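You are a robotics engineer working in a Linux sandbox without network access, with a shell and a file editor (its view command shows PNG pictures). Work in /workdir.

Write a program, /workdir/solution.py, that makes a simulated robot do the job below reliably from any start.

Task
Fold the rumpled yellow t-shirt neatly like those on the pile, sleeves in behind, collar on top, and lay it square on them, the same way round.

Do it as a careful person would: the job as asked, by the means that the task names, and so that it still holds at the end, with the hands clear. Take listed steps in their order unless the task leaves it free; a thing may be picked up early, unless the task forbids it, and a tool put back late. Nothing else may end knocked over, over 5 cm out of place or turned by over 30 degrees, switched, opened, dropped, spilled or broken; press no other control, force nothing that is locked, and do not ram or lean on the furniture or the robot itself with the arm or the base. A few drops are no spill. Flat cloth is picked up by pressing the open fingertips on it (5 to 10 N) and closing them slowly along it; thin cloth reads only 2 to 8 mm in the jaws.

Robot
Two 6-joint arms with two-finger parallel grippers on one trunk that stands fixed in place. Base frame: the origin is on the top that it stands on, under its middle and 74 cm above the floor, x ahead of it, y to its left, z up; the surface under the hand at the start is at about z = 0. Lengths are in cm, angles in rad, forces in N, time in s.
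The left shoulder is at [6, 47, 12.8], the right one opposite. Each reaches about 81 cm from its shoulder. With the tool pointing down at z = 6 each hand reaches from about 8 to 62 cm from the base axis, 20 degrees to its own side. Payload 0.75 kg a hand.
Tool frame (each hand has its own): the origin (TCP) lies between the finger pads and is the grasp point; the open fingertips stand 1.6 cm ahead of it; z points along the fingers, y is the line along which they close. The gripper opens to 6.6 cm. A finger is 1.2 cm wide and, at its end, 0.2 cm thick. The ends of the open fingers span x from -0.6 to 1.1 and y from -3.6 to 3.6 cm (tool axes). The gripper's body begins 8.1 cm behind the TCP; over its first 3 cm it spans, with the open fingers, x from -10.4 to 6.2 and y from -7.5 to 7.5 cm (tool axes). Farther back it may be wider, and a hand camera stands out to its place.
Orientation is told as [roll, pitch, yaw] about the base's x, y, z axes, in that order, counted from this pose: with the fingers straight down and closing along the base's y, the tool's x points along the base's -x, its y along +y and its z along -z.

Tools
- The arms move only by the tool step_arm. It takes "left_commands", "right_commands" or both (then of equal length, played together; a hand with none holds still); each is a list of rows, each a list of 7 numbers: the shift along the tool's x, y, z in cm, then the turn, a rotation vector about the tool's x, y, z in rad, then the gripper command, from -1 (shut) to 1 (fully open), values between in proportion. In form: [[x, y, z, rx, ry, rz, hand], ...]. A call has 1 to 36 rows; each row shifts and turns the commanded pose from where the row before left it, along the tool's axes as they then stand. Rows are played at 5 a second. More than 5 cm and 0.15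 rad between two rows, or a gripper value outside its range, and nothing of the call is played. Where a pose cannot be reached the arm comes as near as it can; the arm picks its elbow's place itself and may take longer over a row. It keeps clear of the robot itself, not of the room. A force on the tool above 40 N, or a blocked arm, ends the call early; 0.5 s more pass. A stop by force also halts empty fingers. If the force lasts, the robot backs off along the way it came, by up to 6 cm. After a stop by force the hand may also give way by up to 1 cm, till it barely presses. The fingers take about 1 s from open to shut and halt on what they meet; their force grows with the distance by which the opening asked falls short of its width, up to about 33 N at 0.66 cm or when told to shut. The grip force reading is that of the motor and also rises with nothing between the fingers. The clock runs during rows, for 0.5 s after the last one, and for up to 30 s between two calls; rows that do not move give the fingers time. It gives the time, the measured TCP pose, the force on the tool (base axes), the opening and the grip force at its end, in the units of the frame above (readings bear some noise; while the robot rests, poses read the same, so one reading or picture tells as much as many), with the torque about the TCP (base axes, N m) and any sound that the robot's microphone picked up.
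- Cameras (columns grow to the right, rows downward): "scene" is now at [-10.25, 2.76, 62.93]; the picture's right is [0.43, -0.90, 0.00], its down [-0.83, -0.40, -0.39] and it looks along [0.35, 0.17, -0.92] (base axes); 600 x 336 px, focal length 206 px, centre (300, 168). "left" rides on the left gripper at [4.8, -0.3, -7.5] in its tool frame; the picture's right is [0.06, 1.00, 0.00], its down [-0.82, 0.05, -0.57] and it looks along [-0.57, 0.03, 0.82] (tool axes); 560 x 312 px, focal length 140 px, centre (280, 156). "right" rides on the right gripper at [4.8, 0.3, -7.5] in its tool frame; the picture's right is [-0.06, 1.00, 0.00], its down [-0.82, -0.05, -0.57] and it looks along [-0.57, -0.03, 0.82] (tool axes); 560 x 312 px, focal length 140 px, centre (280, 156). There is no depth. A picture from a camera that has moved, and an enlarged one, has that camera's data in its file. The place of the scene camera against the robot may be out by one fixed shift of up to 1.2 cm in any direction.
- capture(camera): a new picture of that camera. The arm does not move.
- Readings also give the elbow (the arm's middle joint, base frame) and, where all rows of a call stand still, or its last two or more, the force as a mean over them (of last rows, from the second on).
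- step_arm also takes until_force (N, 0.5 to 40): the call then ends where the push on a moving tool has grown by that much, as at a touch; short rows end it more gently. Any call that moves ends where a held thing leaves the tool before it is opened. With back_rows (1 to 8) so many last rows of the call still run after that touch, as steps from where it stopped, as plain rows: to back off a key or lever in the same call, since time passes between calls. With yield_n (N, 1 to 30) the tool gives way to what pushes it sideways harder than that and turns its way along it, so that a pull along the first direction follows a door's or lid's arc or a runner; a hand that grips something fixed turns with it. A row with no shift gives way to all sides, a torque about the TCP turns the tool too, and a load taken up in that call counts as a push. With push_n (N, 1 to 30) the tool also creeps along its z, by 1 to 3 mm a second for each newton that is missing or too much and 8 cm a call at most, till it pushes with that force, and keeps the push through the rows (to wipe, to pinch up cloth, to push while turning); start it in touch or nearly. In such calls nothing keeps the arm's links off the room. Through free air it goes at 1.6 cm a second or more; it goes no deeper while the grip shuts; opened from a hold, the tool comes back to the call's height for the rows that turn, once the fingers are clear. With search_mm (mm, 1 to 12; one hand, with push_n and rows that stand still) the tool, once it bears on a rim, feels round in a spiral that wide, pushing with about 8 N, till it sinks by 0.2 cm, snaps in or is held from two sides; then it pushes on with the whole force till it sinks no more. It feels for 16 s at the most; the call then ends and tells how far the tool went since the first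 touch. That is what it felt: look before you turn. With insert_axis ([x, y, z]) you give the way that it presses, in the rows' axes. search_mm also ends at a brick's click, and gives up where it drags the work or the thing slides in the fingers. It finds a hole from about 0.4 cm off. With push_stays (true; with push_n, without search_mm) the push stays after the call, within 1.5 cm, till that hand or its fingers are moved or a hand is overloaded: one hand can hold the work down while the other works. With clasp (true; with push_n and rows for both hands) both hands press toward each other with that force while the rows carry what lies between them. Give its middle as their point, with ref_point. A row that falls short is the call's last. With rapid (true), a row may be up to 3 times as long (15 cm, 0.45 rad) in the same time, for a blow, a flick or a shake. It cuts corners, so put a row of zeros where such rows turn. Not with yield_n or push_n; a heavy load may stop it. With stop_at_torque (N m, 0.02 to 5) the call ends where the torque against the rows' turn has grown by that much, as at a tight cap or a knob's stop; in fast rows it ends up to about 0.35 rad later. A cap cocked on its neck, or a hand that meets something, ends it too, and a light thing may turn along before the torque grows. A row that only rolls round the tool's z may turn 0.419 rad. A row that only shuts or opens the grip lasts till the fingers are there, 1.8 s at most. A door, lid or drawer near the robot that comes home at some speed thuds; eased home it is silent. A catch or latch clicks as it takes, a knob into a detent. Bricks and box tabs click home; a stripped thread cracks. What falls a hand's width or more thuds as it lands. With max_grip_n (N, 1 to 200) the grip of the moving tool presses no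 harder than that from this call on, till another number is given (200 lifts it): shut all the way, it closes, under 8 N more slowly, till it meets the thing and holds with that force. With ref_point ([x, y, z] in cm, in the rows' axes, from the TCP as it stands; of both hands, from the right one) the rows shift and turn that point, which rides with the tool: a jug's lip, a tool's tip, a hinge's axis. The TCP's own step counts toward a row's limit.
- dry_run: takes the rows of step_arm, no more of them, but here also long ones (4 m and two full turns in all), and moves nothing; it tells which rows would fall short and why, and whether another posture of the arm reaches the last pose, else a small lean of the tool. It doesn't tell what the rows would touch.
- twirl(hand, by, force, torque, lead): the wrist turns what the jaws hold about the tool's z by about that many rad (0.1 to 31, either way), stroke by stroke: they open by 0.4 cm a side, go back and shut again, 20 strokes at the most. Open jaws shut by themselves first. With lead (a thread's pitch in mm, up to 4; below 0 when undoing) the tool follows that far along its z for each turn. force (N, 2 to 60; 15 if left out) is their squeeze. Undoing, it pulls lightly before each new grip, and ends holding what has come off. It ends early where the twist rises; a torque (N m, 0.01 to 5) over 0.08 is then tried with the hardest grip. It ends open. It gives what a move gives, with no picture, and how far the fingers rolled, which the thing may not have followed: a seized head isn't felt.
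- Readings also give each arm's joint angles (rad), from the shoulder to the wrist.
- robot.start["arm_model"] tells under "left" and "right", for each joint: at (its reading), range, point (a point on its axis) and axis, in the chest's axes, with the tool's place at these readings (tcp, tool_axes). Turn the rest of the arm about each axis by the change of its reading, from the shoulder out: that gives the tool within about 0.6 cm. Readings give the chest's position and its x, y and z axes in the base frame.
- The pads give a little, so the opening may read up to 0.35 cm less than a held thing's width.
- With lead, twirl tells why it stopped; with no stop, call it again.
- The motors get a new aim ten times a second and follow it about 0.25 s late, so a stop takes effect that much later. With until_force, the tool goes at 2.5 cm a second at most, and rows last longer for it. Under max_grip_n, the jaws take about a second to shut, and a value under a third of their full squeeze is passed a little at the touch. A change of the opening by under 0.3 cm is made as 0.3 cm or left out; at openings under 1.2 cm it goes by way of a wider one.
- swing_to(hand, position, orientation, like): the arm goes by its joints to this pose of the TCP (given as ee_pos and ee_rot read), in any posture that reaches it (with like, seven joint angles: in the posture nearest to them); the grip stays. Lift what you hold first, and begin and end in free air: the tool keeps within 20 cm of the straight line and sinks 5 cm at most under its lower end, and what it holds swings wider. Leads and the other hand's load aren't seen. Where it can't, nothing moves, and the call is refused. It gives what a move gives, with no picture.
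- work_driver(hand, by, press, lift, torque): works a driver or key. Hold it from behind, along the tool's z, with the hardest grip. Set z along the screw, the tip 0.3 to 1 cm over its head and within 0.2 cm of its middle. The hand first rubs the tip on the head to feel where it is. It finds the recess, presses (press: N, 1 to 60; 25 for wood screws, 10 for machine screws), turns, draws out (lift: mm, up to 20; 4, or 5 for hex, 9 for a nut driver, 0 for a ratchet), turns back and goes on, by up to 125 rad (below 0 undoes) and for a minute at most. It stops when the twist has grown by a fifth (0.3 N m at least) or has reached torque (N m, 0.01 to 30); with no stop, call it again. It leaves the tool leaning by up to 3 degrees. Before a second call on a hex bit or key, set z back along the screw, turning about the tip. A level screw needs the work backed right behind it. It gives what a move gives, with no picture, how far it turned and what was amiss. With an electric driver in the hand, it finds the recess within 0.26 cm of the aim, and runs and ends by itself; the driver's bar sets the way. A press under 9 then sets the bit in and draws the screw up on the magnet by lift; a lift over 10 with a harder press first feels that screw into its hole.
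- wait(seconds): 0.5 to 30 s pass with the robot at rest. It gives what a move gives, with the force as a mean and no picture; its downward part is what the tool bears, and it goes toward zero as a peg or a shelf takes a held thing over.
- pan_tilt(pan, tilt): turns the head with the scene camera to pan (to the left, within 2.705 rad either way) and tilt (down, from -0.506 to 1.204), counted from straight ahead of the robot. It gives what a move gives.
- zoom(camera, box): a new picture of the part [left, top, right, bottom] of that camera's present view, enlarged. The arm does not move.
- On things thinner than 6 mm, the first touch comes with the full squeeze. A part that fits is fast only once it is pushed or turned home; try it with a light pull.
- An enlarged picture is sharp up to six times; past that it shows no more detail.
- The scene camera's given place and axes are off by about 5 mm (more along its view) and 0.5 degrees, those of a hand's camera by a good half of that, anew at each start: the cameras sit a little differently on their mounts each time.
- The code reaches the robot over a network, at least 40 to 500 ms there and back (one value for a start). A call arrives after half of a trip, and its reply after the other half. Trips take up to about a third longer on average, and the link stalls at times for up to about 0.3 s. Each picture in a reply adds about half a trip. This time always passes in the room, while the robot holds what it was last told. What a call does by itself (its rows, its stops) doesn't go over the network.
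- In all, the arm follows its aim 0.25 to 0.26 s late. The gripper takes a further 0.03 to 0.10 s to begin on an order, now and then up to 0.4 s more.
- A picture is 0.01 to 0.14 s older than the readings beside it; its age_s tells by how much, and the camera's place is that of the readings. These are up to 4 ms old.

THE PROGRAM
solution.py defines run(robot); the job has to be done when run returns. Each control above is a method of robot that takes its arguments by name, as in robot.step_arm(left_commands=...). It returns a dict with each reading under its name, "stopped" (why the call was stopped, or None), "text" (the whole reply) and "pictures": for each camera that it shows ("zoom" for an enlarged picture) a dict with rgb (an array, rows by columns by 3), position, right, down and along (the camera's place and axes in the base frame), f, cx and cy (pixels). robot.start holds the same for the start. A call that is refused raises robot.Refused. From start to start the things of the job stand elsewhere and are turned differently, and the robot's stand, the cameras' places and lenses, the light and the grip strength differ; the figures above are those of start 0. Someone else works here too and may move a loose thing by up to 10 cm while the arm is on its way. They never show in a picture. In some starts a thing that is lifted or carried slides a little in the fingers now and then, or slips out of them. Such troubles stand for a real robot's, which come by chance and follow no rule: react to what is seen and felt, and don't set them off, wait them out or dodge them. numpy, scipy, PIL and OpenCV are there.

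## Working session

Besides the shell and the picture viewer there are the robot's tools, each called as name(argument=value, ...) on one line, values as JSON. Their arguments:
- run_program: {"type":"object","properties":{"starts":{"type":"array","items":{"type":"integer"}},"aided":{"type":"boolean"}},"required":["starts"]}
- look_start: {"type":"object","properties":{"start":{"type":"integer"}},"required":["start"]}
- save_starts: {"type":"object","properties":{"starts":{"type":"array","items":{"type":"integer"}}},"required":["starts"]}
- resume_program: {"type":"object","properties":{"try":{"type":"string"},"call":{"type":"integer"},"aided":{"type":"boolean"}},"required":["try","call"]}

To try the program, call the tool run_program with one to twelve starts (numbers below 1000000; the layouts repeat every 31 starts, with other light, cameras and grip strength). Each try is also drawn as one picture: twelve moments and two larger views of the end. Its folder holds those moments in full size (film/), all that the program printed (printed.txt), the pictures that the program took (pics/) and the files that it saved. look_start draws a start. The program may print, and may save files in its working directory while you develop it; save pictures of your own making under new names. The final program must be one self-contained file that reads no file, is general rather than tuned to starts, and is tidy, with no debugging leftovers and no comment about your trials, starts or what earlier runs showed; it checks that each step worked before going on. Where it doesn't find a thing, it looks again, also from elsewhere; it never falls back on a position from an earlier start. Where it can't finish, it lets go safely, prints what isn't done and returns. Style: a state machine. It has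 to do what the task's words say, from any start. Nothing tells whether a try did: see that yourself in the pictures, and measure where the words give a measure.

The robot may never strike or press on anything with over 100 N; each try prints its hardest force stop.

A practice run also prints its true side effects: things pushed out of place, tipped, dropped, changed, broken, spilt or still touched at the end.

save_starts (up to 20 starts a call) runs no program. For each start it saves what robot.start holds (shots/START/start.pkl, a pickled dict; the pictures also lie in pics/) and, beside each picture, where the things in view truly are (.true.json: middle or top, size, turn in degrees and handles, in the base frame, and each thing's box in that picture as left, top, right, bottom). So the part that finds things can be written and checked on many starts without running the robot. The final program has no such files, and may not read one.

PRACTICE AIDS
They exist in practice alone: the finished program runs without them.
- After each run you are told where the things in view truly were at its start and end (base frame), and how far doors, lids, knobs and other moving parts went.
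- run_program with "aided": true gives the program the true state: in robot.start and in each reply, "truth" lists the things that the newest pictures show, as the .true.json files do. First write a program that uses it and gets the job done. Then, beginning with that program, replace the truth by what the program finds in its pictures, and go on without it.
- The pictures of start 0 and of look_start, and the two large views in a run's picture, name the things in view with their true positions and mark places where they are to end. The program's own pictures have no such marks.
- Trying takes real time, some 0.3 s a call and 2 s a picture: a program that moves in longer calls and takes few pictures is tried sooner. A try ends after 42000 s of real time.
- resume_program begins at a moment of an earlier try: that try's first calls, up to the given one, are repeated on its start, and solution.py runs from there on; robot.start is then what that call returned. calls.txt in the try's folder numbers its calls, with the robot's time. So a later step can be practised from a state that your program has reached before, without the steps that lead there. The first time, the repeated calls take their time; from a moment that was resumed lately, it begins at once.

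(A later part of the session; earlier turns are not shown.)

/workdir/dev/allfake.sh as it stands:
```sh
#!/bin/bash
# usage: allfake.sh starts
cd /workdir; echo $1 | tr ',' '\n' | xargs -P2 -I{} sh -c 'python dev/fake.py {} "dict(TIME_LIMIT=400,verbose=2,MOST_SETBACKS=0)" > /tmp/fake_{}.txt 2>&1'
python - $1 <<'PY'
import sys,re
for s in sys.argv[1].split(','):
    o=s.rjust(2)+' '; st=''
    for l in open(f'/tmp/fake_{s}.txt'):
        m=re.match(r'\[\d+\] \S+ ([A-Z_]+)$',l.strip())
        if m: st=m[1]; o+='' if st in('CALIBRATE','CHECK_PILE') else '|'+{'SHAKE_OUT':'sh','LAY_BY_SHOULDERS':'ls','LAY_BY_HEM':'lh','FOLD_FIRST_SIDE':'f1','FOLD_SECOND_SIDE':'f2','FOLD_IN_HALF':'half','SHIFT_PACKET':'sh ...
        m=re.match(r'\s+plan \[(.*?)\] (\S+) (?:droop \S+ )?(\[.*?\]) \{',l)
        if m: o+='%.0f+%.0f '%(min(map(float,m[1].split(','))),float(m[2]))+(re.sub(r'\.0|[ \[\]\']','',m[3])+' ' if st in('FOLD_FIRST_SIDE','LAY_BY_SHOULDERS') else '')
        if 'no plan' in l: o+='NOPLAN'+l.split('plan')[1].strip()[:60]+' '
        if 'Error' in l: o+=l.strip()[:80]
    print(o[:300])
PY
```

```bash
cd /workdir; cat src/e_room.py; (dev/allfake.sh 16,17,13,14,0,11,28,2,30,1,3,10,18,23 > /tmp/allfake.txt 2>&1 &)
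```

```text
# ---------------------------------------------------------------- the camera, the pile and the table

TABLE_GRID = Grid((-30, -70), (75, 70), 2)
CLOTH_HEIGHT = 0.5


def fingertip_pixel(view, backdrop, tip, axes):
    """Where the end of the shut fingers shows against the backdrop, or None."""
    expected = view.pixel(tip)
    along = unit(expected - view.pixel(tip - 4 * axes[:, 2]))
    per_cm = view.f / np.linalg.norm(tip - view.position)
    pixels = np.stack(np.indices(view.rgb.shape[:2])[::-1], -1) + 0.5
    before = backdrop.sample(backdrop.rgb, view.position + 50 * view.ray(pixels))
    ratio = ((cv2.GaussianBlur(view.rgb, (0, 0), 1.5) + 8.0) / (before + 8.0)).min(-1)
    ratio = np.clip(200 * ratio, 0, 200).astype(np.uint8)
    near = np.linalg.norm(pixels - expected, axis=-1) < 5 * per_cm
    if near.sum() < 100:
        return None
    limit = cv2.threshold(ratio[near], 0, 1, cv2.THRESH_OTSU)[0]
    fingers = patches(opened(near & (ratio <= limit), 5), per_cm ** 2)
    if not fingers:
        return None
    found = pixels[fingers[0]]
    reach = found @ along
    end = found[reach > reach.max() - 0.35 * per_cm].mean(0)
    end += along * (reach.max() - end @ along)
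    return end if np.linalg.norm(end - expected) < 4 * per_cm else None


def camera_correction(sightings):
    """The shift and turn of the scene camera that best explain (picture, point, pixel) sightings."""
    def residuals(correction):
        misses = []
        for picture, point, pixel in sightings:
            view = View(picture, correction)
            misses.append((view.pixel(point) - pixel) * np.linalg.norm(point - view.position) / view.f / 0.35)
        return np.concatenate(misses)

    spread = np.array([1.0, 1.0, 1.0, 0.012, 0.012, 0.012])
    best = least_squares(lambda x: np.concatenate([residuals(x * spread), x]), np.zeros(6),
                         loss="soft_l1", f_scale=1.5).x * spread
    return best, float(np.median(np.linalg.norm(residuals(best).reshape(-1, 2), axis=1)) * 0.35)


class Pile:
    """The stack of folded shirts; its frame lies in the middle of the top one."""

    HALF_SIZE = np.array([9.2, 11.2])
    PRINT = np.array([0.0, -4.8])
    HEIGHT = 6.2

    def __init__(self, frame):
        self.frame = frame

    def corners(self, margin=0.0, height=HEIGHT):
        ring = self.frame.world(np.array([(1, 1), (-1, 1), (-1, -1), (1, -1)]) * (self.HALF_SIZE + margin))
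        return np.vstack([at_height(ring, height), at_height(ring, 0.0)])

    def distance(self, points):
        return box_distance(self.frame.local(points), self.HALF_SIZE + 0.5)

    def shift_from(self, other):
        return float(np.linalg.norm(self.corners() - other.corners(), axis=1).max())


def top_of_pile(view):
    """The yellow patches at the pile's height that bear a print: (cloth, print) pairs of regions."""
    grid = Grid(TABLE_GRID.low, (75, 70), 5)
    cloth = view.sample(255 * yellow(view.rgb).astype(np.uint8), at_height(grid.points(), Pile.HEIGHT)) > 127
    colours = view.sample(view.rgb, at_height(grid.points(), Pile.HEIGHT))
    found = []
    for patch in patches(cloth, 200 * grid.per_cm ** 2):
        marks = opened(patch & ~cloth & (colours.max(-1) > 0.4 * np.median(colours[patch & cloth][:, 0])), 7)
        marks = patches(widened(marks, 9), 35 * grid.per_cm ** 2)
        if marks:
            found.append((Region(grid, patch), Region(grid, marks[0])))
    return sorted(found, key=lambda pair: -pair[1].area)


def fit_pile(view, cloth, mark):
    """Fits the top shirt's edges that face away from the camera, with the print off its middle."""
    along = np.linspace(-0.7, 0.7, 12)[:, None]
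    outwards = np.repeat([(1, 0), (-1, 0), (0, -1), (0, 1)], len(along), axis=0)
    rim = (outwards + np.tile(along, (4, 1)) * outwards[:, ::-1]) * (Pile.HALF_SIZE - (0.3, 0.4))

    def residuals(values):
        frame = Frame(values[:2], values[2] / 10)
        gaps = cloth.distance(frame.world(rim))
        hides_side = ((rim - frame.local(view.position)) * outwards).sum(-1) > 2
        gaps = np.where(hides_side, gaps, np.maximum(gaps, 0) + 0.1 * np.minimum(gaps, 0))
        return np.concatenate([gaps, np.tile(frame.local(mark.centre) - Pile.PRINT, 12)])

    starts = [np.array([*Frame(mark.centre, angle).world(-Pile.PRINT), 10 * angle])
              for angle in np.radians(np.arange(0, 360, 6))]
    start = min(starts, key=lambda values: np.minimum(np.abs(residuals(values)), 3).sum())
    best = least_squares(residuals, start, loss="cauchy", f_scale=0.6, diff_step=1e-3)
    return Pile(Frame(best.x[:2], wrapped(best.x[2] / 10))), float(np.abs(best.fun).mean())


class Table:
    """How far a point is from the table's edge and from the things that stand on it."""

    def __init__(self, view):
        floor = at_height(TABLE_GRID.points(), 0.0)
        cloth = widened(view.sample(255 * yellow(view.rgb).astype(np.uint8), floor) > 0, 9)
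        tone = np.log(cv2.medianBlur(view.sample(view.rgb, floor), 5) + 6.0)
        change = tone - np.median(tone[widened(cloth, 21) & ~cloth], axis=0)
        light = change.mean(-1)
        hue = np.linalg.norm(change - light[..., None], axis=-1)
        bare = patches(opened((np.abs(light + 0.2) < 0.8) & (hue < 0.12 - 0.1 * np.minimum(light, 0)), 5))[0]
        top = TABLE_GRID.filled(cv2.convexHull(TABLE_GRID.points()[bare].astype(np.float32))[:, 0])
        things = opened(top & ~bare & ~cloth, 9)
        things |= np.linalg.norm(floor, axis=-1) < POST_FOOT_RADIUS
        for shoulder in SHOULDER.values():
            things |= np.linalg.norm(floor[..., :2] - shoulder[:2], axis=-1) < ARM_FOOT_RADIUS
        self.top, self.things = Region(TABLE_GRID, top), Region(TABLE_GRID, things)


class Sight:
    """The shirt as one close-up shows it: its silhouette, where that is its own edge, its print and its ridges."""

    WHOLE_PRINT, STEEP_SHADE = 38.0, 0.15

    def __init__(self, view, silhouette, plain, height):
        self.view, self.silhouette, self.plain = view, silhouette, plain
        per_cm = silhouette.grid.per_cm
        points = silhouette.grid.points()
        colours = view.sample(view.rgb, at_height(points, height))
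        lit = colours.max(-1) > 0.4 * np.median(colours[silhouette.mask][:, 0])
        marks = opened((silhouette.field < -0.7) & ~yellow(colours) & lit, 7)
        groups = patches(widened(marks, 15))
        self.marks = marks & groups[0] if groups else marks
        self.print = points[self.marks]
        self.print_middle = None
        if len(self.print) > self.WHOLE_PRINT * per_cm ** 2:
            self.print_middle = np.array(cv2.minEnclosingCircle(self.print.astype(np.float32))[0])
        bare = ~widened(~yellow(colours), 9) & (silhouette.field < -1.0)
        light = np.log(colours[..., :2].sum(-1) + 10.0)
        shade = cv2.GaussianBlur(light * bare, (0, 0), 2.6) / (cv2.GaussianBlur(1.0 * bare, (0, 0), 2.6) + 1e-6)
        slopes = np.stack(np.gradient(shade), -1) * per_cm
        steep = bare & (np.linalg.norm(slopes, axis=-1) > self.STEEP_SHADE)
        self.ridges, self.slopes = points[steep], slopes[steep]

    def area_of(self, points, frame, middle, half_size):
        """The area that those of some points of the silhouette's grid cover which lie in a rectangle of a frame."""
        inside = box_distance(frame.local(points) - middle, half_size) < 0
        return float(inside.sum()) / self.silhouette.grid.per_cm ** 2

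    def wrinkles(self, trunk):
        """The area of the ridges across a trunk, short of its seams and rounded edges; those along it hang out."""
        left, right = (min(trunk.reach(way, -trunk.length / 2) - 2, 12) for way in (-1, 1))
        return self.area_of(self.ridges[np.abs(self.slopes @ trunk.frame.v) > self.STEEP_SHADE], trunk.frame,
                            ((right - left) / 2, -2 - trunk.length / 2), ((right + left) / 2, trunk.length / 2 - 5))

    def fit_print(self, angle):
        """The frame of a whole print that points about this way, and how far folds have warped its pattern."""
        marks = Region(self.silhouette.grid, self.marks)
        fit = least_squares(lambda values: marks.distance(Frame(values[:2], values[2] / 4).world(values[3] / 4 * PRINT_RIMS)),
                            [*self.print_middle, 4 * angle, 4.0])
        return Frame(fit.x[:2], fit.x[2] / 4), math.sqrt(np.mean(fit.fun ** 2))

    def collars(self, reach=10.0):
        """The likely collars whose outline is in plain view."""
        hidden = self.silhouette.outline[~self.plain]
        return [(error, frame) for error, frame in likely_collars(self.silhouette, reach)
                if (np.linalg.norm(hidden - frame.origin, axis=1) < 6).sum() < 12]

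    def collar_above_print(self, reach):
        """The frame of the collar that fits with the place of the print, or None."""
        if self.print_middle is None:
            return None
        for error, collar in likely_collars(self.silhouette, reach):
            if error < 0.36 and np.linalg.norm((collar.local(self.print_middle) + (0, PRINT_DEPTH)) / (4, 2.5)) < 1:
                return collar
        return None

    def neck(self, angle):
        """The frame at the neck of a folded shirt that points about this way, or None."""
        if self.print_middle is None:
            return None
        frame = Frame(self.print_middle, angle)
        outline = frame.local(self.silhouette.outline)
        frame = frame.moved((0, outline[farthest(outline, 1, 1, 0)[0], 1] + 0.3))
        collar = self.collar_above_print(8)
        if collar is not None and np.linalg.norm(collar.origin - frame.origin) < 3.5:
            return frame.moved(frame.local(collar.origin) * (0.6, 1))
        return frame

    def neck_opposite(self, hems):
        """The frame at the neck as told by the print and a hem that fits with its place, or None."""
        for doubt, hem, _ in hems if self.print_middle is not None else ():
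            if doubt < 6 and np.linalg.norm((hem.local(self.print_middle) - (0, LENGTH - PRINT_DEPTH)) / (3.5, 4)) < 1:
                return self.neck(hem.angle)
        return None

    def trunk(self, neck, folded=()):
        return Trunk(self.silhouette.outline, self.plain, neck, folded)


class Eyes:
    """The scene camera and what it has shown of the pile and the table."""

    PAN, TILT = 0.0, 1.2
    PILE_MARGIN = 1.2

    def __init__(self, robot):
        self.robot = robot
        self.correction, self.calibrated = np.zeros(6), False
        self.overview = self.pile = self.table = None

    def turn_head(self, pan=PAN, tilt=TILT):
        self.robot.pan_tilt(pan=pan, tilt=tilt)

    def capture(self):
        self.overview = View(self.robot.capture(camera="scene")["pictures"]["scene"], self.correction)
        return self.overview

    def enlarge(self, points, margin):
        """The raw picture of the part of the view that holds these points."""
        around = np.reshape(points, (-1, 1, 3)) + margin * np.array([(1, 1, 0), (1, -1, 0), (-1, 1, 0), (-1, -1, 0)])
        pixels = self.overview.pixel(around.reshape(-1, 3))
        size = np.array(self.overview.rgb.shape[1::-1])
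        low = np.clip(pixels.min(0), 0, size - 20)
        high = np.clip(pixels.max(0), low + 20, size)
        return self.robot.zoom(camera="scene", box=[*low.tolist(), *high.tolist()])["pictures"]["zoom"]

    def close_up(self, points, margin):
        return View(self.enlarge(points, margin), self.correction)

    def find_pile(self, tolerance=0.8):
        """Looks for the pile in the newest overview, near where it was; keeps the last sighting if it is covered."""
        found = [fit_pile(self.overview, *pair) for pair in top_of_pile(self.overview)]
        found = [(pile, error) for pile, error in found if self.pile is None or pile.shift_from(self.pile) < 18]
        pile, error = min(found, key=lambda entry: entry[1], default=(None, math.inf))
        if error < tolerance:
            self.pile = pile
        return error

    def shadow(self, corners, grid, height):
        """The part of a level plane that shows in line with the body between these corners."""
        corners = self.overview.on_plane(self.overview.pixel(corners), height * UP, UP)
        return Region(grid, grid.filled(cv2.convexHull(corners[:, :2].astype(np.float32))[:, 0]))

    def behind_pile(self, margin):
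        return self.shadow(self.pile.corners(margin), TABLE_GRID, CLOTH_HEIGHT)

    def _cloth(self, view, grid, height, beside_pile=True):
        mask = yellow(view.rgb) & ~(view.covered_by(self.pile.corners(self.PILE_MARGIN)) & beside_pile)
        mask = view.sample(255 * mask.astype(np.uint8), at_height(grid.points(), height)) > 127
        return patches(opened(mask, 3), 30 * grid.per_cm ** 2)

    def find_shirt(self, height=CLOTH_HEIGHT):
        """The shirt beside the pile, or None if the newest overview does not show it."""
        rough = self._cloth(self.overview, TABLE_GRID, height)
        if not rough:
            return None
        points = TABLE_GRID.points()[rough[0]]
        view = self.close_up(at_height(points[::7], 0.0), 4)
        grid = Grid(points.min(0) - 8, points.max(0) + 8, 6)
        fine = self._cloth(view, grid, height)
        if not fine:
            return None
        silhouette = Region(grid, fine[0])
        room = np.minimum(self.behind_pile(self.PILE_MARGIN).distance(silhouette.outline),
                          -self.table.top.distance(silhouette.outline))
        return Sight(view, silhouette, room > 0.6, height)

    def look_at_pile(self, height):
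        """The whole pile as it shows with a shirt on it whose top lies at this height, or None."""
        middle = self.pile.frame.origin
        view, grid = self.close_up(at_height(middle, height), 18), Grid(middle - 24, middle + 24, 6)
        cloth = self._cloth(view, grid, height, beside_pile=False)
        return Sight(view, Region(grid, cloth[0]), None, height) if cloth else None
```

```bash
cd /workdir; cat src/h_survey.py
```

```text
# ---------------------------------------------------------------- where to work

def reach_cost(side, points, height=0.0):
    """How awkward it is for a hand to work above these points of the table."""
    distance = np.linalg.norm(points - SHOULDER[side][:2], axis=-1)
    stretch = np.hypot(distance, max(height - 13, 0)) - 0.5 * min(height, 14)
    return (0.01 * excess(stretch - 56) + 0.5 * excess(stretch - 69) + 0.2 * excess(22 - distance)
            + 0.5 * excess(12 - post_gap(side, points, height)))


def pair_cost(points, height=0.0):
    """How awkward it is for both hands to work above their points at once."""
    cost = 30 * excess(-0.1 - unit(points["left"] - points["right"])[..., 1])
    for side in SIDES:
        arm, other = (points[each] - SHOULDER[side][:2] for each in (side, OTHER[side]))
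        share = np.clip((other * arm).sum(-1) / ((arm * arm).sum(-1) + 1e-6), 0, 1)
        cost += reach_cost(side, points[side], height)
        cost += 0.1 * excess(13 - np.linalg.norm(other - share[..., None] * arm, axis=-1))
    return cost


def snug_cost(points):
    """How awkward it is for hands that work close together to lean away from each other."""
    return sum(20 * excess(0.2 - (unit(points[side] - points[OTHER[side]])
                                  * unit(SHOULDER[side][:2] - points[side])).sum(-1)) for side in SIDES)


def both_ways(first, second):
    """The two ways to share two things out between the hands."""
    return [{"left": first, "right": second}, {"left": second, "right": first}]


class Floor:
    """How ill each point of the table suits cloth that only lies there, and cloth that has to be seen and pinched."""

    def __init__(self, eyes):
        points, edge = TABLE_GRID.points(), eyes.table.top.field
        self.things = things = np.minimum(eyes.table.things.field, eyes.pile.distance(points))
        hidden = eyes.behind_pile(eyes.PILE_MARGIN).field
        self.blocked = excess(1.5 - things) + 0.03 * excess(5 - things)
        self.loose = 0.15 * np.minimum(self.blocked, 16) + 0.08 * np.clip(edge + 2, 0, 12) + 0.1 * np.clip(2 - hidden, 0, 4)
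        post = np.min([post_distance(at_height(points, height)) for height in (8, 18, 28)], 0)
        self.snags = 0.06 * np.minimum(excess(3 - things), 25) + 0.12 * excess(5 - post)
        self.firm = excess(2.5 - np.minimum(things, hidden)) + excess(edge + 2.5) + 0.05 * excess(edge + 6)
        self.middles = points[(self.firm < 0.5) & (np.abs(points[..., 1]) < 44) & (points[..., 0] > 0) & (points % 2 == 0).all(-1)]
        room = np.minimum(things, -edge) - 0.3 * np.linalg.norm(points - (25, 0), axis=-1)
        self.middle = points.reshape(-1, 2)[room.argmax()]


def sampled(field, points):
    cells = np.clip(np.round(TABLE_GRID.cells(points)).astype(int), 0, np.array(TABLE_GRID.shape) - 1)
    return field[cells[..., 0], cells[..., 1]]


class Places:
    """Frames on the table, each with a cost, and the further costs of working in them."""

    def __init__(self, floor, origins, angles, costs):
        self.floor, self.origins, self.angles, self.costs = floor, origins, angles, costs
        self.v = direction(angles)
        self.u = self.v[:, ::-1] * (1, -1)

    @classmethod
    def free_for(cls, floor, body, sleeves):
        """The frames in which a shirt lies fairly free, given the points of its body and of its sleeves, which may ride up on things."""
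        origins, angles, costs = [], [], []
        for angle in np.radians(np.arange(-180, 180, 7.5)):
            turned = Frame((0, 0), angle).world(np.vstack([body, sleeves]))
            origins.append(floor.middles - turned.mean(0))
            angles.append(np.full(len(floor.middles), angle))
            points = origins[-1][:, None] + turned
            costs.append(sampled(floor.loose, points).sum(1) + sampled(floor.blocked, points[:, :len(body)]).max(1)
                         + 0.01 * np.linalg.norm(floor.middles - (20, 0), axis=1))
        costs = np.concatenate(costs)
        kept = costs < costs.min() + 30
        return cls(floor, np.vstack(origins)[kept], np.concatenate(angles)[kept], costs[kept])

    def world(self, local):
        return self.origins + local[0] * self.u + local[1] * self.v

    def pair(self, spots, shift=(0, 0), height=0.0):
        """The cost in each frame of having the hands above these spots."""
        return pair_cost({side: self.world(np.add(spot, shift)) for side, spot in spots.items()}, height)

    def firm(self, *spots):
        """The cost in each frame of needing these spots on the table and in plain view."""
        return sum(sampled(self.floor.firm, self.world(spot)) for spot in spots)

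    def lay(self, spots, way, profile):
        """The cost in each frame of laying cloth down along a way, with the hands ending on these spots."""
        back, between = -profile[0, 0] * np.array(way), spots["left"] - spots["right"]
        curtain = spots["right"] + np.outer(np.linspace(-0.08, 1.08, 8), between)
        snags = sum(sampled(self.floor.snags, self.world(spot + share * back)) for spot in curtain for share in (0.6, 0.8, 1))
        return self.pair(spots) + self.pair(spots, back, profile[0, 1]) + snags

    def room_to_scoop(self, spot):
        """The cost in each frame of the things in the way of a hand that scoops up the crease at this spot."""
        beside = [sampled(self.floor.things, self.world(spot + (np.sign(spot[0]) * u, v))) for u in (1, 4.5, 8) for v in (-2, 2)]
        return excess(0.8 - np.min(beside, 0)) + self.firm(spot)

    def best(self, costs):
        total = self.costs + costs
        return float(total.min()), Frame(self.origins[total.argmin()], self.angles[total.argmin()])


def lattice(us, vs):
    return np.array([(u, v) for u in us for v in vs], float)


# The shirt's parts and pinches in its own frame, and the ways of the hands as (way still to go, height).
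BODY = lattice(np.linspace(-HALF_WIDTH, HALF_WIDTH, 9), np.linspace(-LENGTH, -2, 11))
SLEEVES = np.array([(way * u, v) for way in (1, -1) for u, v in ((19, -7), (24, -10), (18, -12), (21.5, -14), (19, -18))])
DIAGONAL = Frame((-4.75, -26.75), -2.25)
TOP_PINCH, HEM_PINCH = -3.3, 2.0 - LENGTH
SHOULDER_SPOT, CORNER_SPOT = (12.3, -4.0), (13.4, HEM_PINCH)
SHEET_SLOPE = slope_down(40, 6)
DIAGONAL_SLOPE = slope_down(30, 6, 1.5)
TRAIL_SLOPE = slope_down(51, 4, 6)
FIRST_FOLD_SLOPE = np.array([(41, 35.5), (35, 32), (29, 25.5), (23, 18.5), (16, 13), (10, 8.2), (5, 4.5), (0, 1.0)])
SECOND_FOLD_RISE = np.array([(1.8, 3.4), (4.4, 6.3), (7.5, 9.4), (11, 12.5), (14.3, 14.8), (17.5, 15.7)])
SECOND_FOLD_SLOPE = np.array([(13.5, 11.7), (9.2, 8.1), (4.6, 4.4), (0, 1.0)])
HALF_LEVEL, GRIP_FROM_FOLD, HALF_FOLD_TRAVEL = -22.1, 5.4, 23.0
HALF_FOLD_RISE = np.array([(25, 4), (29, 8.5), (35, 12.5)])
HALF_FOLD_SLOPE = np.array([(24, 13), (15, 13), (9.5, 12.5), (5.5, 9), (2.5, 5.3), (0, 1.5)])
PACKET_SLOPE = np.array([(-15, 20), (-15, 16), (-12.3, 12.2), (-9.3, 8.8), (-6, 5.7), (-2.8, 3.3), (0, 1.5)])


def fold_spots(way, top_hand):
    """The ends of a side's crease, shared out between the hands."""
    return {top_hand: np.array([way * CREASE, TOP_PINCH]), OTHER[top_hand]: np.array([way * HEM_CREASE, HEM_PINCH])}


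def across(spot, right_hand):
    """A spot on the shirt's right and its mirror image, shared out between the hands."""
    return {right_hand: np.array(spot), OTHER[right_hand]: np.array(spot) * (-1, 1)}


class Survey:
    """The best places on this table for each step, as (cost, frame), with an eye to the steps that follow."""

    def __init__(self, eyes):
        self.pile, self.floor = eyes.pile, Floor(eyes)
        self.edge_of = {side: -int(SIGN[side]) if self.pile.frame.v[0] > 0 else int(SIGN[side]) for side in SIDES}
        self.strips = {key: place for way in (1, -1) for key, place in self._strips(way).items()}

    def _strips(self, way):
        """Where to lay the shirt as its first side is folded, by that side and the hand at the collar."""
        body = BODY.copy()
        body[:, 0] = way * np.minimum(way * body[:, 0], CREASE)
        places = Places.free_for(self.floor, np.unique(body, axis=0), SLEEVES[way * SLEEVES[:, 0] < 0])
        later = np.minimum(*(places.pair(spots) + places.pair(spots, (way * 19, 0), 15)
                             for spots in (fold_spots(-way, side) for side in SIDES)))
        later += places.firm(*lattice((-CREASE, CREASE), (TOP_PINCH, -22, HEM_PINCH)), (0, 0), (0, -LENGTH))
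        middle = {side: np.array([(CREASE - 2) * self.edge_of[side], HALF_LEVEL]) for side in SIDES}
        later += places.pair(middle) + places.pair(middle, (0, HALF_FOLD_RISE[-1, 0] - HALF_FOLD_TRAVEL), HALF_FOLD_RISE[-1, 1])
        later += places.pair(middle, (0, -HALF_FOLD_TRAVEL))
        later += snug_cost({side: places.world(spot + (0, -8)) for side, spot in middle.items()})
        later += 0.5 * places.firm(*lattice((-CREASE, 0, CREASE), [HALF_LEVEL - HALF_FOLD_TRAVEL - 1]))
        later += sum(0.3 * excess(13 - np.linalg.norm(places.world(spot - (0, HALF_FOLD_TRAVEL)), axis=1)) for spot in middle.values())
        cramped = [places.room_to_scoop(spot) for spot in lattice((-CREASE, CREASE), [HALF_LEVEL + GRIP_FROM_FOLD - HALF_FOLD_TRAVEL])]
        later += np.minimum(0.4 * np.maximum(*cramped), 4) + 0.5 * np.minimum(*cramped)
        later += 0.3 * wrapped(places.angles - self.pile.frame.angle) ** 2
        return {(way, side): places.best(later + places.lay(fold_spots(way, side), (way, 0), FIRST_FOLD_SLOPE))
                for side in SIDES}

    def shifted(self, frame, shifts):
        return Places(self.floor, frame.world(shifts), np.full(len(shifts), frame.angle), 0.0)

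    def packet(self, frame, creases, shifts):
        """How ill the hands could scoop up a folded shirt at these spots of its creases, after each of some shifts."""
        places = self.shifted(frame, shifts)
        return (sum(map(places.room_to_scoop, creases.values())) + places.pair(creases)
                + snug_cost({side: places.world(spot) for side, spot in creases.items()})
                + 0.15 * places.firm(*lattice((-CREASE, 0, CREASE), (0, HALF_LEVEL))))

    def _flat(self):
        """The places for the whole shirt, and the cost in each of going on to fold it."""
        places = Places.free_for(self.floor, BODY, SLEEVES)
        later = np.min([cost + places.pair(fold_spots(way, side))
                        + places.firm(*fold_spots(way, side).values(), (way * 14, -LENGTH), (way * 14, -30))
                        for (way, side), (cost, _) in self.strips.items()], 0)
        return places, later + places.firm((-8, 0), (8, 0))

    @functools.cache
    def sheet(self, spot, right_hand):
        """Where to lay the whole shirt, held by its shoulders or by the corners of its hem."""
        places, later = self._flat
        way = (0, 1 if spot == SHOULDER_SPOT else -1)
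        return places.best(later + places.lay(across(spot, right_hand), way, SHEET_SLOPE))

    @functools.cache
    def diagonal(self, first, way):
        """Where to lay the shirt out between a cuff, in the first hand and on this side, and the far corner of its hem."""
        def placed(points):
            local = DIAGONAL.local(points)
            return np.stack([way * local[..., 0], -np.abs(local[..., 1])], -1)

        places = Places.free_for(self.floor, placed(BODY[DIAGONAL.local(BODY)[:, 1] < 1]), placed(SLEEVES))
        later = np.minimum(*(places.pair({side: placed(spot) for side, spot in across(SHOULDER_SPOT, hand).items()})
                             + self.sheet(SHOULDER_SPOT, hand)[0] for hand in SIDES))
        later += places.firm(*placed(lattice((-12, 0, 12), [-2])))
        if way < 0:
            later += 10 + min(self.sheet(CORNER_SPOT, hand)[0] for hand in SIDES) - min(self.strips.values(), key=cost_of)[0]
        return places.best(later + places.lay(across((way * 24, 0), first), (0, 1), DIAGONAL_SLOPE))

    @functools.cache
    def trail(self, side):
        """Where one hand draws the hanging shirt out, so that the other hand reaches its far end."""
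        places = Places.free_for(self.floor, lattice((-6, 0, 6), np.arange(-48, -5, 4)), lattice([0], (-4, 0)))
        costs = sum(places.pair({side: (0, 0), OTHER[side]: (0, v)}) + places.firm((0, v)) for v in (-48, -38))
        costs += reach_cost(side, places.world((0, -TRAIL_SLOPE[0, 0])), TRAIL_SLOPE[0, 1])
        costs += min(self.diagonal(side, way)[0] for way in (1, -1))
        return places.best(costs + 4 * (1 - np.cos(places.angles - SIGN[side] * math.pi / 4)))
```

```bash
cd /workdir; cat /tmp/warp.py; cat dev/layer.py; cat dev/looks.py | head -60; ls runs/026_start56/pics | tail -8
```

```text
import sys; sys.path.insert(0,'/workdir/dev')
from looks import *
def region(s):
    g=s.silhouette.grid; m=np.zeros(g.shape,bool); c=np.round(g.cells(s.print)).astype(int); m[c[:,0],c[:,1]]=1; return Region(g,m)
ring=direction(np.arange(8)*math.pi/4); rim=direction(np.arange(12)*math.pi/6)
def T(a,b,c): return np.vstack([(a*ring[:,None]+b*rim).reshape(-1,2),c*rim,c*rim])
def warp(s,angle,free=False):
    R=region(s)
    if free:
        f=least_squares(lambda v:R.distance(Frame(v[:2],v[2]/4).world(T(*v[3:]))),[*s.print_middle,4*angle,4.2,1.25,1.9]); return f.x[3:].round(2),np.sqrt(np.mean(f.fun**2)).round(2)
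    f=least_squares(lambda v:R.distance(Frame(v[:2],v[2]/4).world(T(4.2,1.25,1.8))),[*s.print_middle,4*angle]); return round(math.degrees(f.x[2]/4-angle)),np.sqrt(np.mean(f.fun**2)).round(2),f.x[:2]
for d in sys.argv[1:]:
    d='/workdir/runs/'+d; log=open(d+'/log.txt').read(); st={int(l.split()[0]):eval(l.split(' ',1)[1]) for l in open(d+'/states.txt')}; o=[]
    if '026' in d:
      for n,e in looks(d):
        for k in st:
            if 0<=n-k<=40 and st[k]['laid_in'] and abs(len([f for f in glob.glob(d+'/pics/*') if 0])+0)==0: pass
        s=e.find_shirt(1.0)
        if s is None or s.print_middle is None or s.silhouette.area<300: continue
        c=s.collar_above_print(8)
        if c is None: continue
        o.append('A%.0f %s %s'%(s.silhouette.area,warp(s,c.angle)[:2],warp(s,c.angle,True) if s.silhouette.area>1250 else ''))
    print(d[-8:],' | '.join(o).replace('np.float64',''))
    if 'END pile' not in log: continue
    m=re.search(r'cal (\[.*?\])',log); corr=np.array(eval(m[1])) if m else np.array(list(st.values())[0]['correction'])
    p=eval(re.findall(r'END pile (\[.*?\])',log)[-1]); pile=Pile(Frame(p[:2],p[2]))
    z=sorted(glob.glob(d+'/pics/*_zoom.png'))[-1]; view=View(pic(z),corr); H=8.4
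    grid=Grid(pile.frame.origin-24,pile.frame.origin+24,6)
    mask=view.sample(255*yellow(view.rgb).astype(np.uint8),at_height(grid.points(),H))>127
    sil=Region(grid,patches(opened(mask,3),30*36)[0]); s=Sight(view,sil,np.ones(len(sil.outline),bool),H); w=warp(s,pile.frame.angle)
    print('      END',w[:2],pile.frame.local(w[2]).round(1))


# ================================================================ development layer
import json, os, re, sys, time, traceback
np.set_printoptions(precision=1, suppress=True, linewidth=220)


class Spy:
    def __init__(S, r): S.r = r; S.start = r.start; S.Refused = r.Refused; S.n = 0; S.t = r.start.get('time', 0); S.last = None; S.truth = None; S.times = open('times.txt', 'w')
    def __getattr__(S, k):
        f = getattr(S.r, k)
        def g(**a):
            t = time.time(); o = f(**a); S.n += 1; dt = time.time() - t
            S.times.write('%d %s %d %.1f %.0f\n' % (S.n, k, len(a.get('left_commands') or a.get('right_commands') or ()), o.get('time', S.t) - S.t, dt)); S.times.flush()
            if dt > 330: print('   SLOW', S.n, k, '%.1f s sim %.0f s real' % (o.get('time', S.t) - S.t, dt), flush=True)
            S.t = o.get('time', S.t)
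            if k in ('capture', 'zoom') and o.get('truth'):
                S.truth = [t for t in o['truth'] if t.get('name') == 'yellow t-shirt']
                with open('truth.txt', 'a') as fh: fh.write('%d %s\n' % (S.n, json.dumps([t for t in o['truth'] if 't-shirt' in t.get('name', '')])))
            if k in ('step_arm', 'swing_to'):
                S.last = o; extra = [l for l in o.get('text', '').split('\n') if not re.match(r'(time|left_|right_|chest|head|left joints|right joints)', l)]
                if extra: print('   TEXT', S.n, ' / '.join(extra)[:330], flush=True)
            return o
        return g


class Canvas:
    def __init__(S, view, frame, half=32, ppc=7, z=0.4):
        S.f = frame; S.half = half; S.ppc = ppc; t = (np.arange(2 * half * ppc) + .5) / ppc - half
        S.im = view.sample(view.rgb, at_height(S.f.world(np.stack(np.meshgrid(t, -t), -1)), z))[..., ::-1].copy()
    def px(S, p): l = S.f.local(p); return np.round(np.stack([l[..., 0] + S.half, S.half - l[..., 1]], -1) * S.ppc - .5).astype(np.int32)
    def dot(S, p, col, r=3):
        for q in np.atleast_2d(S.px(np.array(p))): cv2.circle(S.im, tuple(map(int, q)), r, col, -1)


class DevHands(Hands):
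    def logged(S, f, poses, thick, *args):
        a = S.arms; j = S.job; S.L = {s: [] for s in poses}; flush = a.flush; t = j.robot.t
        def logged():
            flush()
            for s, (p, _) in poses.items():
                shut = a.opening[s] == 0
                S.L[s].append('z%.1f F%.0f' % (a.place(s)[2], a.reading[s + '_ft_force'][2]) + (' e%s W%.2f' % ((a.place(s) - p)[:2], a.width(s)) if shut else ''))
        a.flush = logged
        try: return f(poses, *args)
        finally:
            a.flush = flush
            for s, (p, A) in poses.items():
                print('     press %s r=%.0f tilt=%.0f' % (s[0], np.linalg.norm((p - SHOULDER[s])[:2]), np.degrees(np.linalg.norm(lean_of(A)))), '>'.join(S.L[s]), '%.0fs' % (j.robot.t - t), flush=True)
                j.dots.append((a.place(s), (0, 0, 255)))
    def pinch(S, poses, opening, ridges=1): S.logged(super().pinch, poses, False, opening, ridges)
    def scoop(S, side, point, axes): return S.logged(lambda poses: Hands.scoop(S, side, point, axes), {side: (point, axes)}, True)
    def carry(S, leg, speed, rest=0):
        a = S.arms; j = S.job; late = j.last_move is State.LAY_ON_PILE and len(leg) == 2
        if j.V.get('verbose'):
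            c = [max(float(pose_costs(s, *leg[s][k], j.eyes.pile, leg[OTHER[s]][k][0] if len(leg) == 2 else None)) for s in leg) for k in range(len(next(iter(leg.values()))))]
            if max(c) > 6: print('     costs', np.round(c))
        super().carry(leg, speed, rest)
        if j.V.get('verbose') == 1: print('     carry', j.clock(), ' | '.join('%s %s lag%s w%.2f q%s' % (s[0], a.place(s), a.lag(s), a.width(s), np.array(a.reading[s + '_joint angles'])[[0, 1, 3, 4, 5, 6]]) for s in leg))
        if late and not j.puppet:
            q = (a.place('left') + a.place('right')) / 2; j.snap('held', at_height(q, q[2] / 2 + 2), max(22, q[2] * .7))
            j.truth(j.laid_in if j.last_move is State.FOLD_IN_HALF else Frame(q[:2], heading(a.place('left') - a.place('right')) + QUARTER * j.survey.edge_of['left']), q)
    def lay(S, leg, speed, exact=1):
        super().lay(leg, speed, exact); a = S.arms; j = S.job
        print('     laid', j.clock(), ' | '.join('%s err%s w%.2f' % (s[0], a.place(s) - leg[s][-1][0], a.width(s)) for s in leg), flush=True); j.dots = j.dots[-2:] * (j.last_move is State.FOLD_SECOND_SIDE) + [(a.place(s), (255, 0, 0)) for s in leg]


class Dev(Job):
    def __init__(S, robot, V, puppet=None):
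        super().__init__(Spy(robot)); S.V = V; S.hands = DevHands(S.arms); S.hands.job = S; S.t0 = time.time(); S.k = 0; S.dots = []; S.puppet = puppet
        for k, v in V.items():
            for o in (S, S.hands):
                if hasattr(o, k): setattr(o, k, v)
            if k in globals(): globals()[k] = np.array(v) if isinstance(v, list) else v
        find = S.eyes.find_pile
        def logged(*a):
            p = S.eyes.pile; e = find(*a); d = S.eyes.pile.shift_from(p) if p else 0
            if a or d > .5 or e > .3: print('   find_pile err %.2f shift %.1f' % (e, d))
            return e
        S.eyes.find_pile = logged
        for st in State: setattr(S, st.value, S.wrap(st, getattr(S, st.value)))
    def truth(S, F, hands=None):
        L = lambda p: '(%.1f %.1f %.1f)' % (*F.local(p), p[2])
        for t in S.robot.truth or []: print('       truth', '' if hands is None else 'hands' + L(hands), 'neck', L(t['neck']) if 'neck' in t else '', 'own', ' '.join(map(L, t.get('own_corners', []))), 'top', t.get('top_z'), 'open', t.get('lies_open'), '' if hands is not None else 'corners ' + ' '.join(map(L, t.get('corners', []))), flush=True)
    def clock(S): return '[%d] %.0fs/%.0f' % (S.robot.n, S.robot.t, time.time() - S.t0)
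    def wrap(S, st, f):
        def g():
            if st is not State.ASSESS: print(S.clock(), st.name, flush=True)
            try: r = f()
            except (Setback, S.robot.Refused):
                a = S.arms; print('   SETBACK', S.clock(), ' | '.join('%s %s w%.2f q%s' % (s[0], a.place(s), a.width(s), np.array(a.reading[s + '_joint angles'])[[0, 1, 3, 4, 5, 6]]) for s in SIDES), flush=True)
                if not S.puppet: S.snap('setback')
                raise
            if S.puppet: S.puppet.after(st, S)
            return r
        return g
    def save(S, tag, im): S.k += 1; cv2.imwrite(f'd{S.k:02d}_{tag}.png', im)
    def snap(S, tag, pt=None, m=20, hands=()):
        e = S.eyes
        if pt is None: S.save(tag, S.robot.capture(camera='scene')['pictures']['scene']['rgb'][:, 130:470, ::-1].copy())
        else: S.save(tag, e.enlarge(np.array([pt + m * UP * .7, pt - m * UP * .7]), m * .6)['rgb'][:, 132:468, ::-1].copy())
        for s in hands: S.save(tag + '_' + s, S.robot.capture(camera=s)['pictures'][s]['rgb'][:, 100:460, ::-1].copy())
    def calibrate(S):
        if S.puppet: S.eyes.turn_head(); S.hands.go(Hands.REST, dict.fromkeys(SIDES, 0.0)); S.eyes.calibrated = True; return State.ASSESS
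        r = super().calibrate(); print('   cal', [round(float(x), 4) for x in S.eyes.correction]); return r
    def _cheapest(S, options, kind=Plan):
        t = time.process_time()
        try: best = super()._cheapest(options, kind)
        except OutOfReach:
            print('   no plan', [(round(float(o[0]), 1), round(kind(S.eyes.pile, *o[1]).cost, 1)) for o in options]); raise
        S.plan = p = best[0]
        def tell(s, k):
            (q, R), (o, _) = ([p.starts[x], *(l[x][-1] for l in p.legs)][k] for x in (s, OTHER[s] if len(p.starts) == 2 else s))
            if kind is Plan or len(p.starts) == 1: return round(math.degrees(yaw_of(R))), round(math.degrees(np.linalg.norm(lean_of(R))))
            e = S.survey.edge_of[s]; sw, seat = p.seats[s]; B = turn(-heading(o - q) * UP) @ R @ seat.T; a = Rotation.from_matrix(B).as_euler('XZY', degrees=True)
            return '%.0f/%.0f/%.0f' % (-a[2] + 32, -e * a[0], -e * a[1]) if k else 'sw%.0f' % math.degrees(sw)
        print('   plan', [round(float(o[0]), 1) for o in options], round(p.cost, 1), *(['droop %.2f' % p.droop] if kind is EdgePlan else []), [(x.world((0, -21)).round().tolist(), round(math.degrees(x.angle))) if isinstance(x, Frame) else x for x in best[1:]],
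              {s[0]: [tell(s, k) for k in range(len(p.legs) + 1)] for s in p.starts}, '%.1fs' % (time.process_time() - t), flush=True)
        if S.puppet: S.puppet.planned(S, best)
        return best
    def _judge_packet(S):
        r = super()._judge_packet(); t = S.trunk
        if t is not None and t.length < 30: print('   packet', r, 'stay %.1f' % S.survey.packet(t.frame, S._inside_creases(GRIP_FROM_FOLD - t.length, 0), np.zeros((1, 2)))[0], {s: (round(float(c), 1), d) for s, (c, d) in S._shifts().items()})
        return r
    def _draw_trail(S, c):
        r = super()._draw_trail(c)
        if S.puppet: S.puppet.trail(*r)
        return r
    def assess(S):
        S.trunk = None; folded = S.folded; first = S.survey is None; r = super().assess(); s = S.sight; t = S.trunk
        if first: print('   pile', S.eyes.pile.frame.origin, '%.0f' % math.degrees(S.eyes.pile.frame.angle), 'strips', {f'{k[0]}{k[1][0]}': (round(c, 1), F.world((0, -21)).round().tolist(), round(math.degrees(F.angle))) for k, (c, F) in S.survey.strips.items()})
        o = '%s look area %.0f print %.0f' % (S.clock(), s.silhouette.area, len(s.print) / 36)
        if not S.folded: o += ' collar %.2f hems %s' % (likely_collars(s.silhouette)[0][0], [round(h[0], 1) for h in likely_hems(s.silhouette)[:2]])
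        if t: o += ' | folded %s len %.1f top %.1f hem(r %.2f s %.2f) ' % (folded, t.length, t.top, t.hem.roughness, t.hem.slope) + ' '.join('side%d(%.1f..%.1f r %.2f b %.1f%s)' % (w, t.reach(w, -5), t.reach(w, -40), e.roughness, e.bulge, '' if e.seen else ' unseen') for w, e in t.sides.items()) + ' print %s wr %.0f' % (t.frame.local(s.print_middle), s.wrinkles(t))
        print(o, flush=True)
        if t: S.truth(t.frame)
        if t:
            C = Canvas(s.view, t.frame.moved((0, -21)), 26, 9, .8) if t.length > 28 else Canvas(s.view, t.frame.moved((0, -11)), 18, 13, 1.3)
            for u in (-9, 9): C.dot(t.frame.world([(u, v) for v in range(-44, 3, 3)]), (255, 255, 255), 1)
            C.dot(t.frame.origin, (0, 255, 0), 2)
        else: C = Canvas(s.view, Frame(s.silhouette.centre, 0))
        for p, c in S.dots[-4:]: C.dot(p[:2], c)
        S.dots = []; S.save('look_' + r.value, C.im); S.dump(folded); return r
    def dump(S, folded):
        F = S.laid_in; d = dict(correction=S.eyes.correction.tolist(), last_move=S.last_move and S.last_move.name, folded=list(folded), laid_in=F and [*F.origin.tolist(), F.angle], lays=S.lays, shakes=S.shakes)
        with open('states.txt', 'a') as fh: fh.write('%d %r\n' % (S.robot.n, d))
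    def load(S, d):
        S.eyes.correction = np.array(d['correction']); S.eyes.calibrated = True; S.last_move = d['last_move'] and State[d['last_move']]; S.folded = tuple(d['folded']); S.lays = d.get('lays', 0); S.shakes = d.get('shakes', 0)
        S.laid_in = d['laid_in'] and Frame(d['laid_in'][:2], d['laid_in'][2])
        for s in SIDES: S.arms.swing(s, *S.arms.aim[s])
        if 'pile' in d: S.eyes.pile = Pile(Frame(d['pile'][:2], d['pile'][2]))
        return State[d.get('state', 'ASSESS')]
    def check_pile(S):
        if S.puppet: S.hands.park(); return State.DONE
        S.sight = None; r = super().check_pile(); e = S.eyes; Pf = e.pile.frame
        if S.sight is not None:
            C = Canvas(S.sight.view, Pf, 20, 11, 8.4); C.dot(resampled(e.pile.corners()[:4, :2], 1.5), (0, 0, 255), 1); S.save('end', C.im)
            S.truth(Pf); print('   END pile', [round(float(x), 2) for x in (*Pf.origin, Pf.angle)], r, S.sight.print_middle is not None and np.round(S._faults_on_pile(), 2).tolist())
        with open('states.txt', 'a') as fh: fh.write('%d %r\n' % (S.robot.n, dict(correction=e.correction.tolist(), last_move='LAY_ON_PILE', folded=[], laid_in=None, pile=[*Pf.origin.tolist(), Pf.angle], state='CHECK_PILE')))
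        return r
    def done(S):
        super().done()
        if not S.puppet:
            with contextlib.suppress(Setback, S.robot.Refused):
                s = 'left' if S.eyes.pile.frame.origin[1] > 0 else 'right'; q = at_height(S.eyes.pile.frame.origin, 7); S.hands.go({s: outward(s, q + at_height(17 * unit((SHOULDER[s] - q)[:2]), 12), .7)})
                S.save('side', S.robot.capture(camera=s)['pictures'][s]['rgb'][:, 124:436, ::-1].copy()); S.hands.park()


def run(robot):
    out = sys.stdout; sys.stdout = open('log.txt', 'w'); no = int((re.findall(r'start(\d+)', os.getcwd()) or [0])[-1]); V = {**BASE, **VAR.get(no % 31, {})}; print(VAR.get(no % 31))
    puppet = Puppet(robot, True, V) if V.get('air') else None; job = Dev(puppet or robot, V, puppet)
    try: job.run(job.load(V['resume']) if V.get('resume') else State.CALIBRATE)
    except Exception: traceback.print_exc(file=sys.stdout); print('CRASH', job.clock())
    print('FINISHED', job.clock(), 'setbacks', job.setbacks); sys.stdout.flush(); sys.stdout = out
import sys,glob,json,re,os; sys.path.insert(0,'/workdir/dev')
from sol import *
from mont import mont
def pic(f): d=json.load(open(f[:-4]+'.json')); d['rgb']=cv2.imread(f)[...,::-1].copy(); return d
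class Replay:
    def capture(S,camera): return {'pictures':{'scene':S.scene}}
    def zoom(S,camera,box): return {'pictures':{'zoom':S.z}}
def looks(d):
    """(call, eyes) for each scene+zoom pair of a run"""
    m=re.search(r'cal (\[.*?\])',open(d+'/log.txt').read()); R=Replay(); e=Eyes(R)
    if m: e.correction=np.array(eval(m[1]))
    for f in sorted(glob.glob(d+'/pics/*_scene.png')):
        n=int(os.path.basename(f)[:3]); z=f'{d}/pics/{n+1:03d}_zoom.png'
        if not os.path.exists(z): continue
        R.scene,R.z=pic(f),pic(z); e.capture()
        if e.pile is None: e.find_pile(); e.table=Table(e.overview)
        yield n+1,e
160_zoom.json
160_zoom.png
162_zoom.json
162_zoom.png
167_scene.json
167_scene.png
168_zoom.json
168_zoom.png
```

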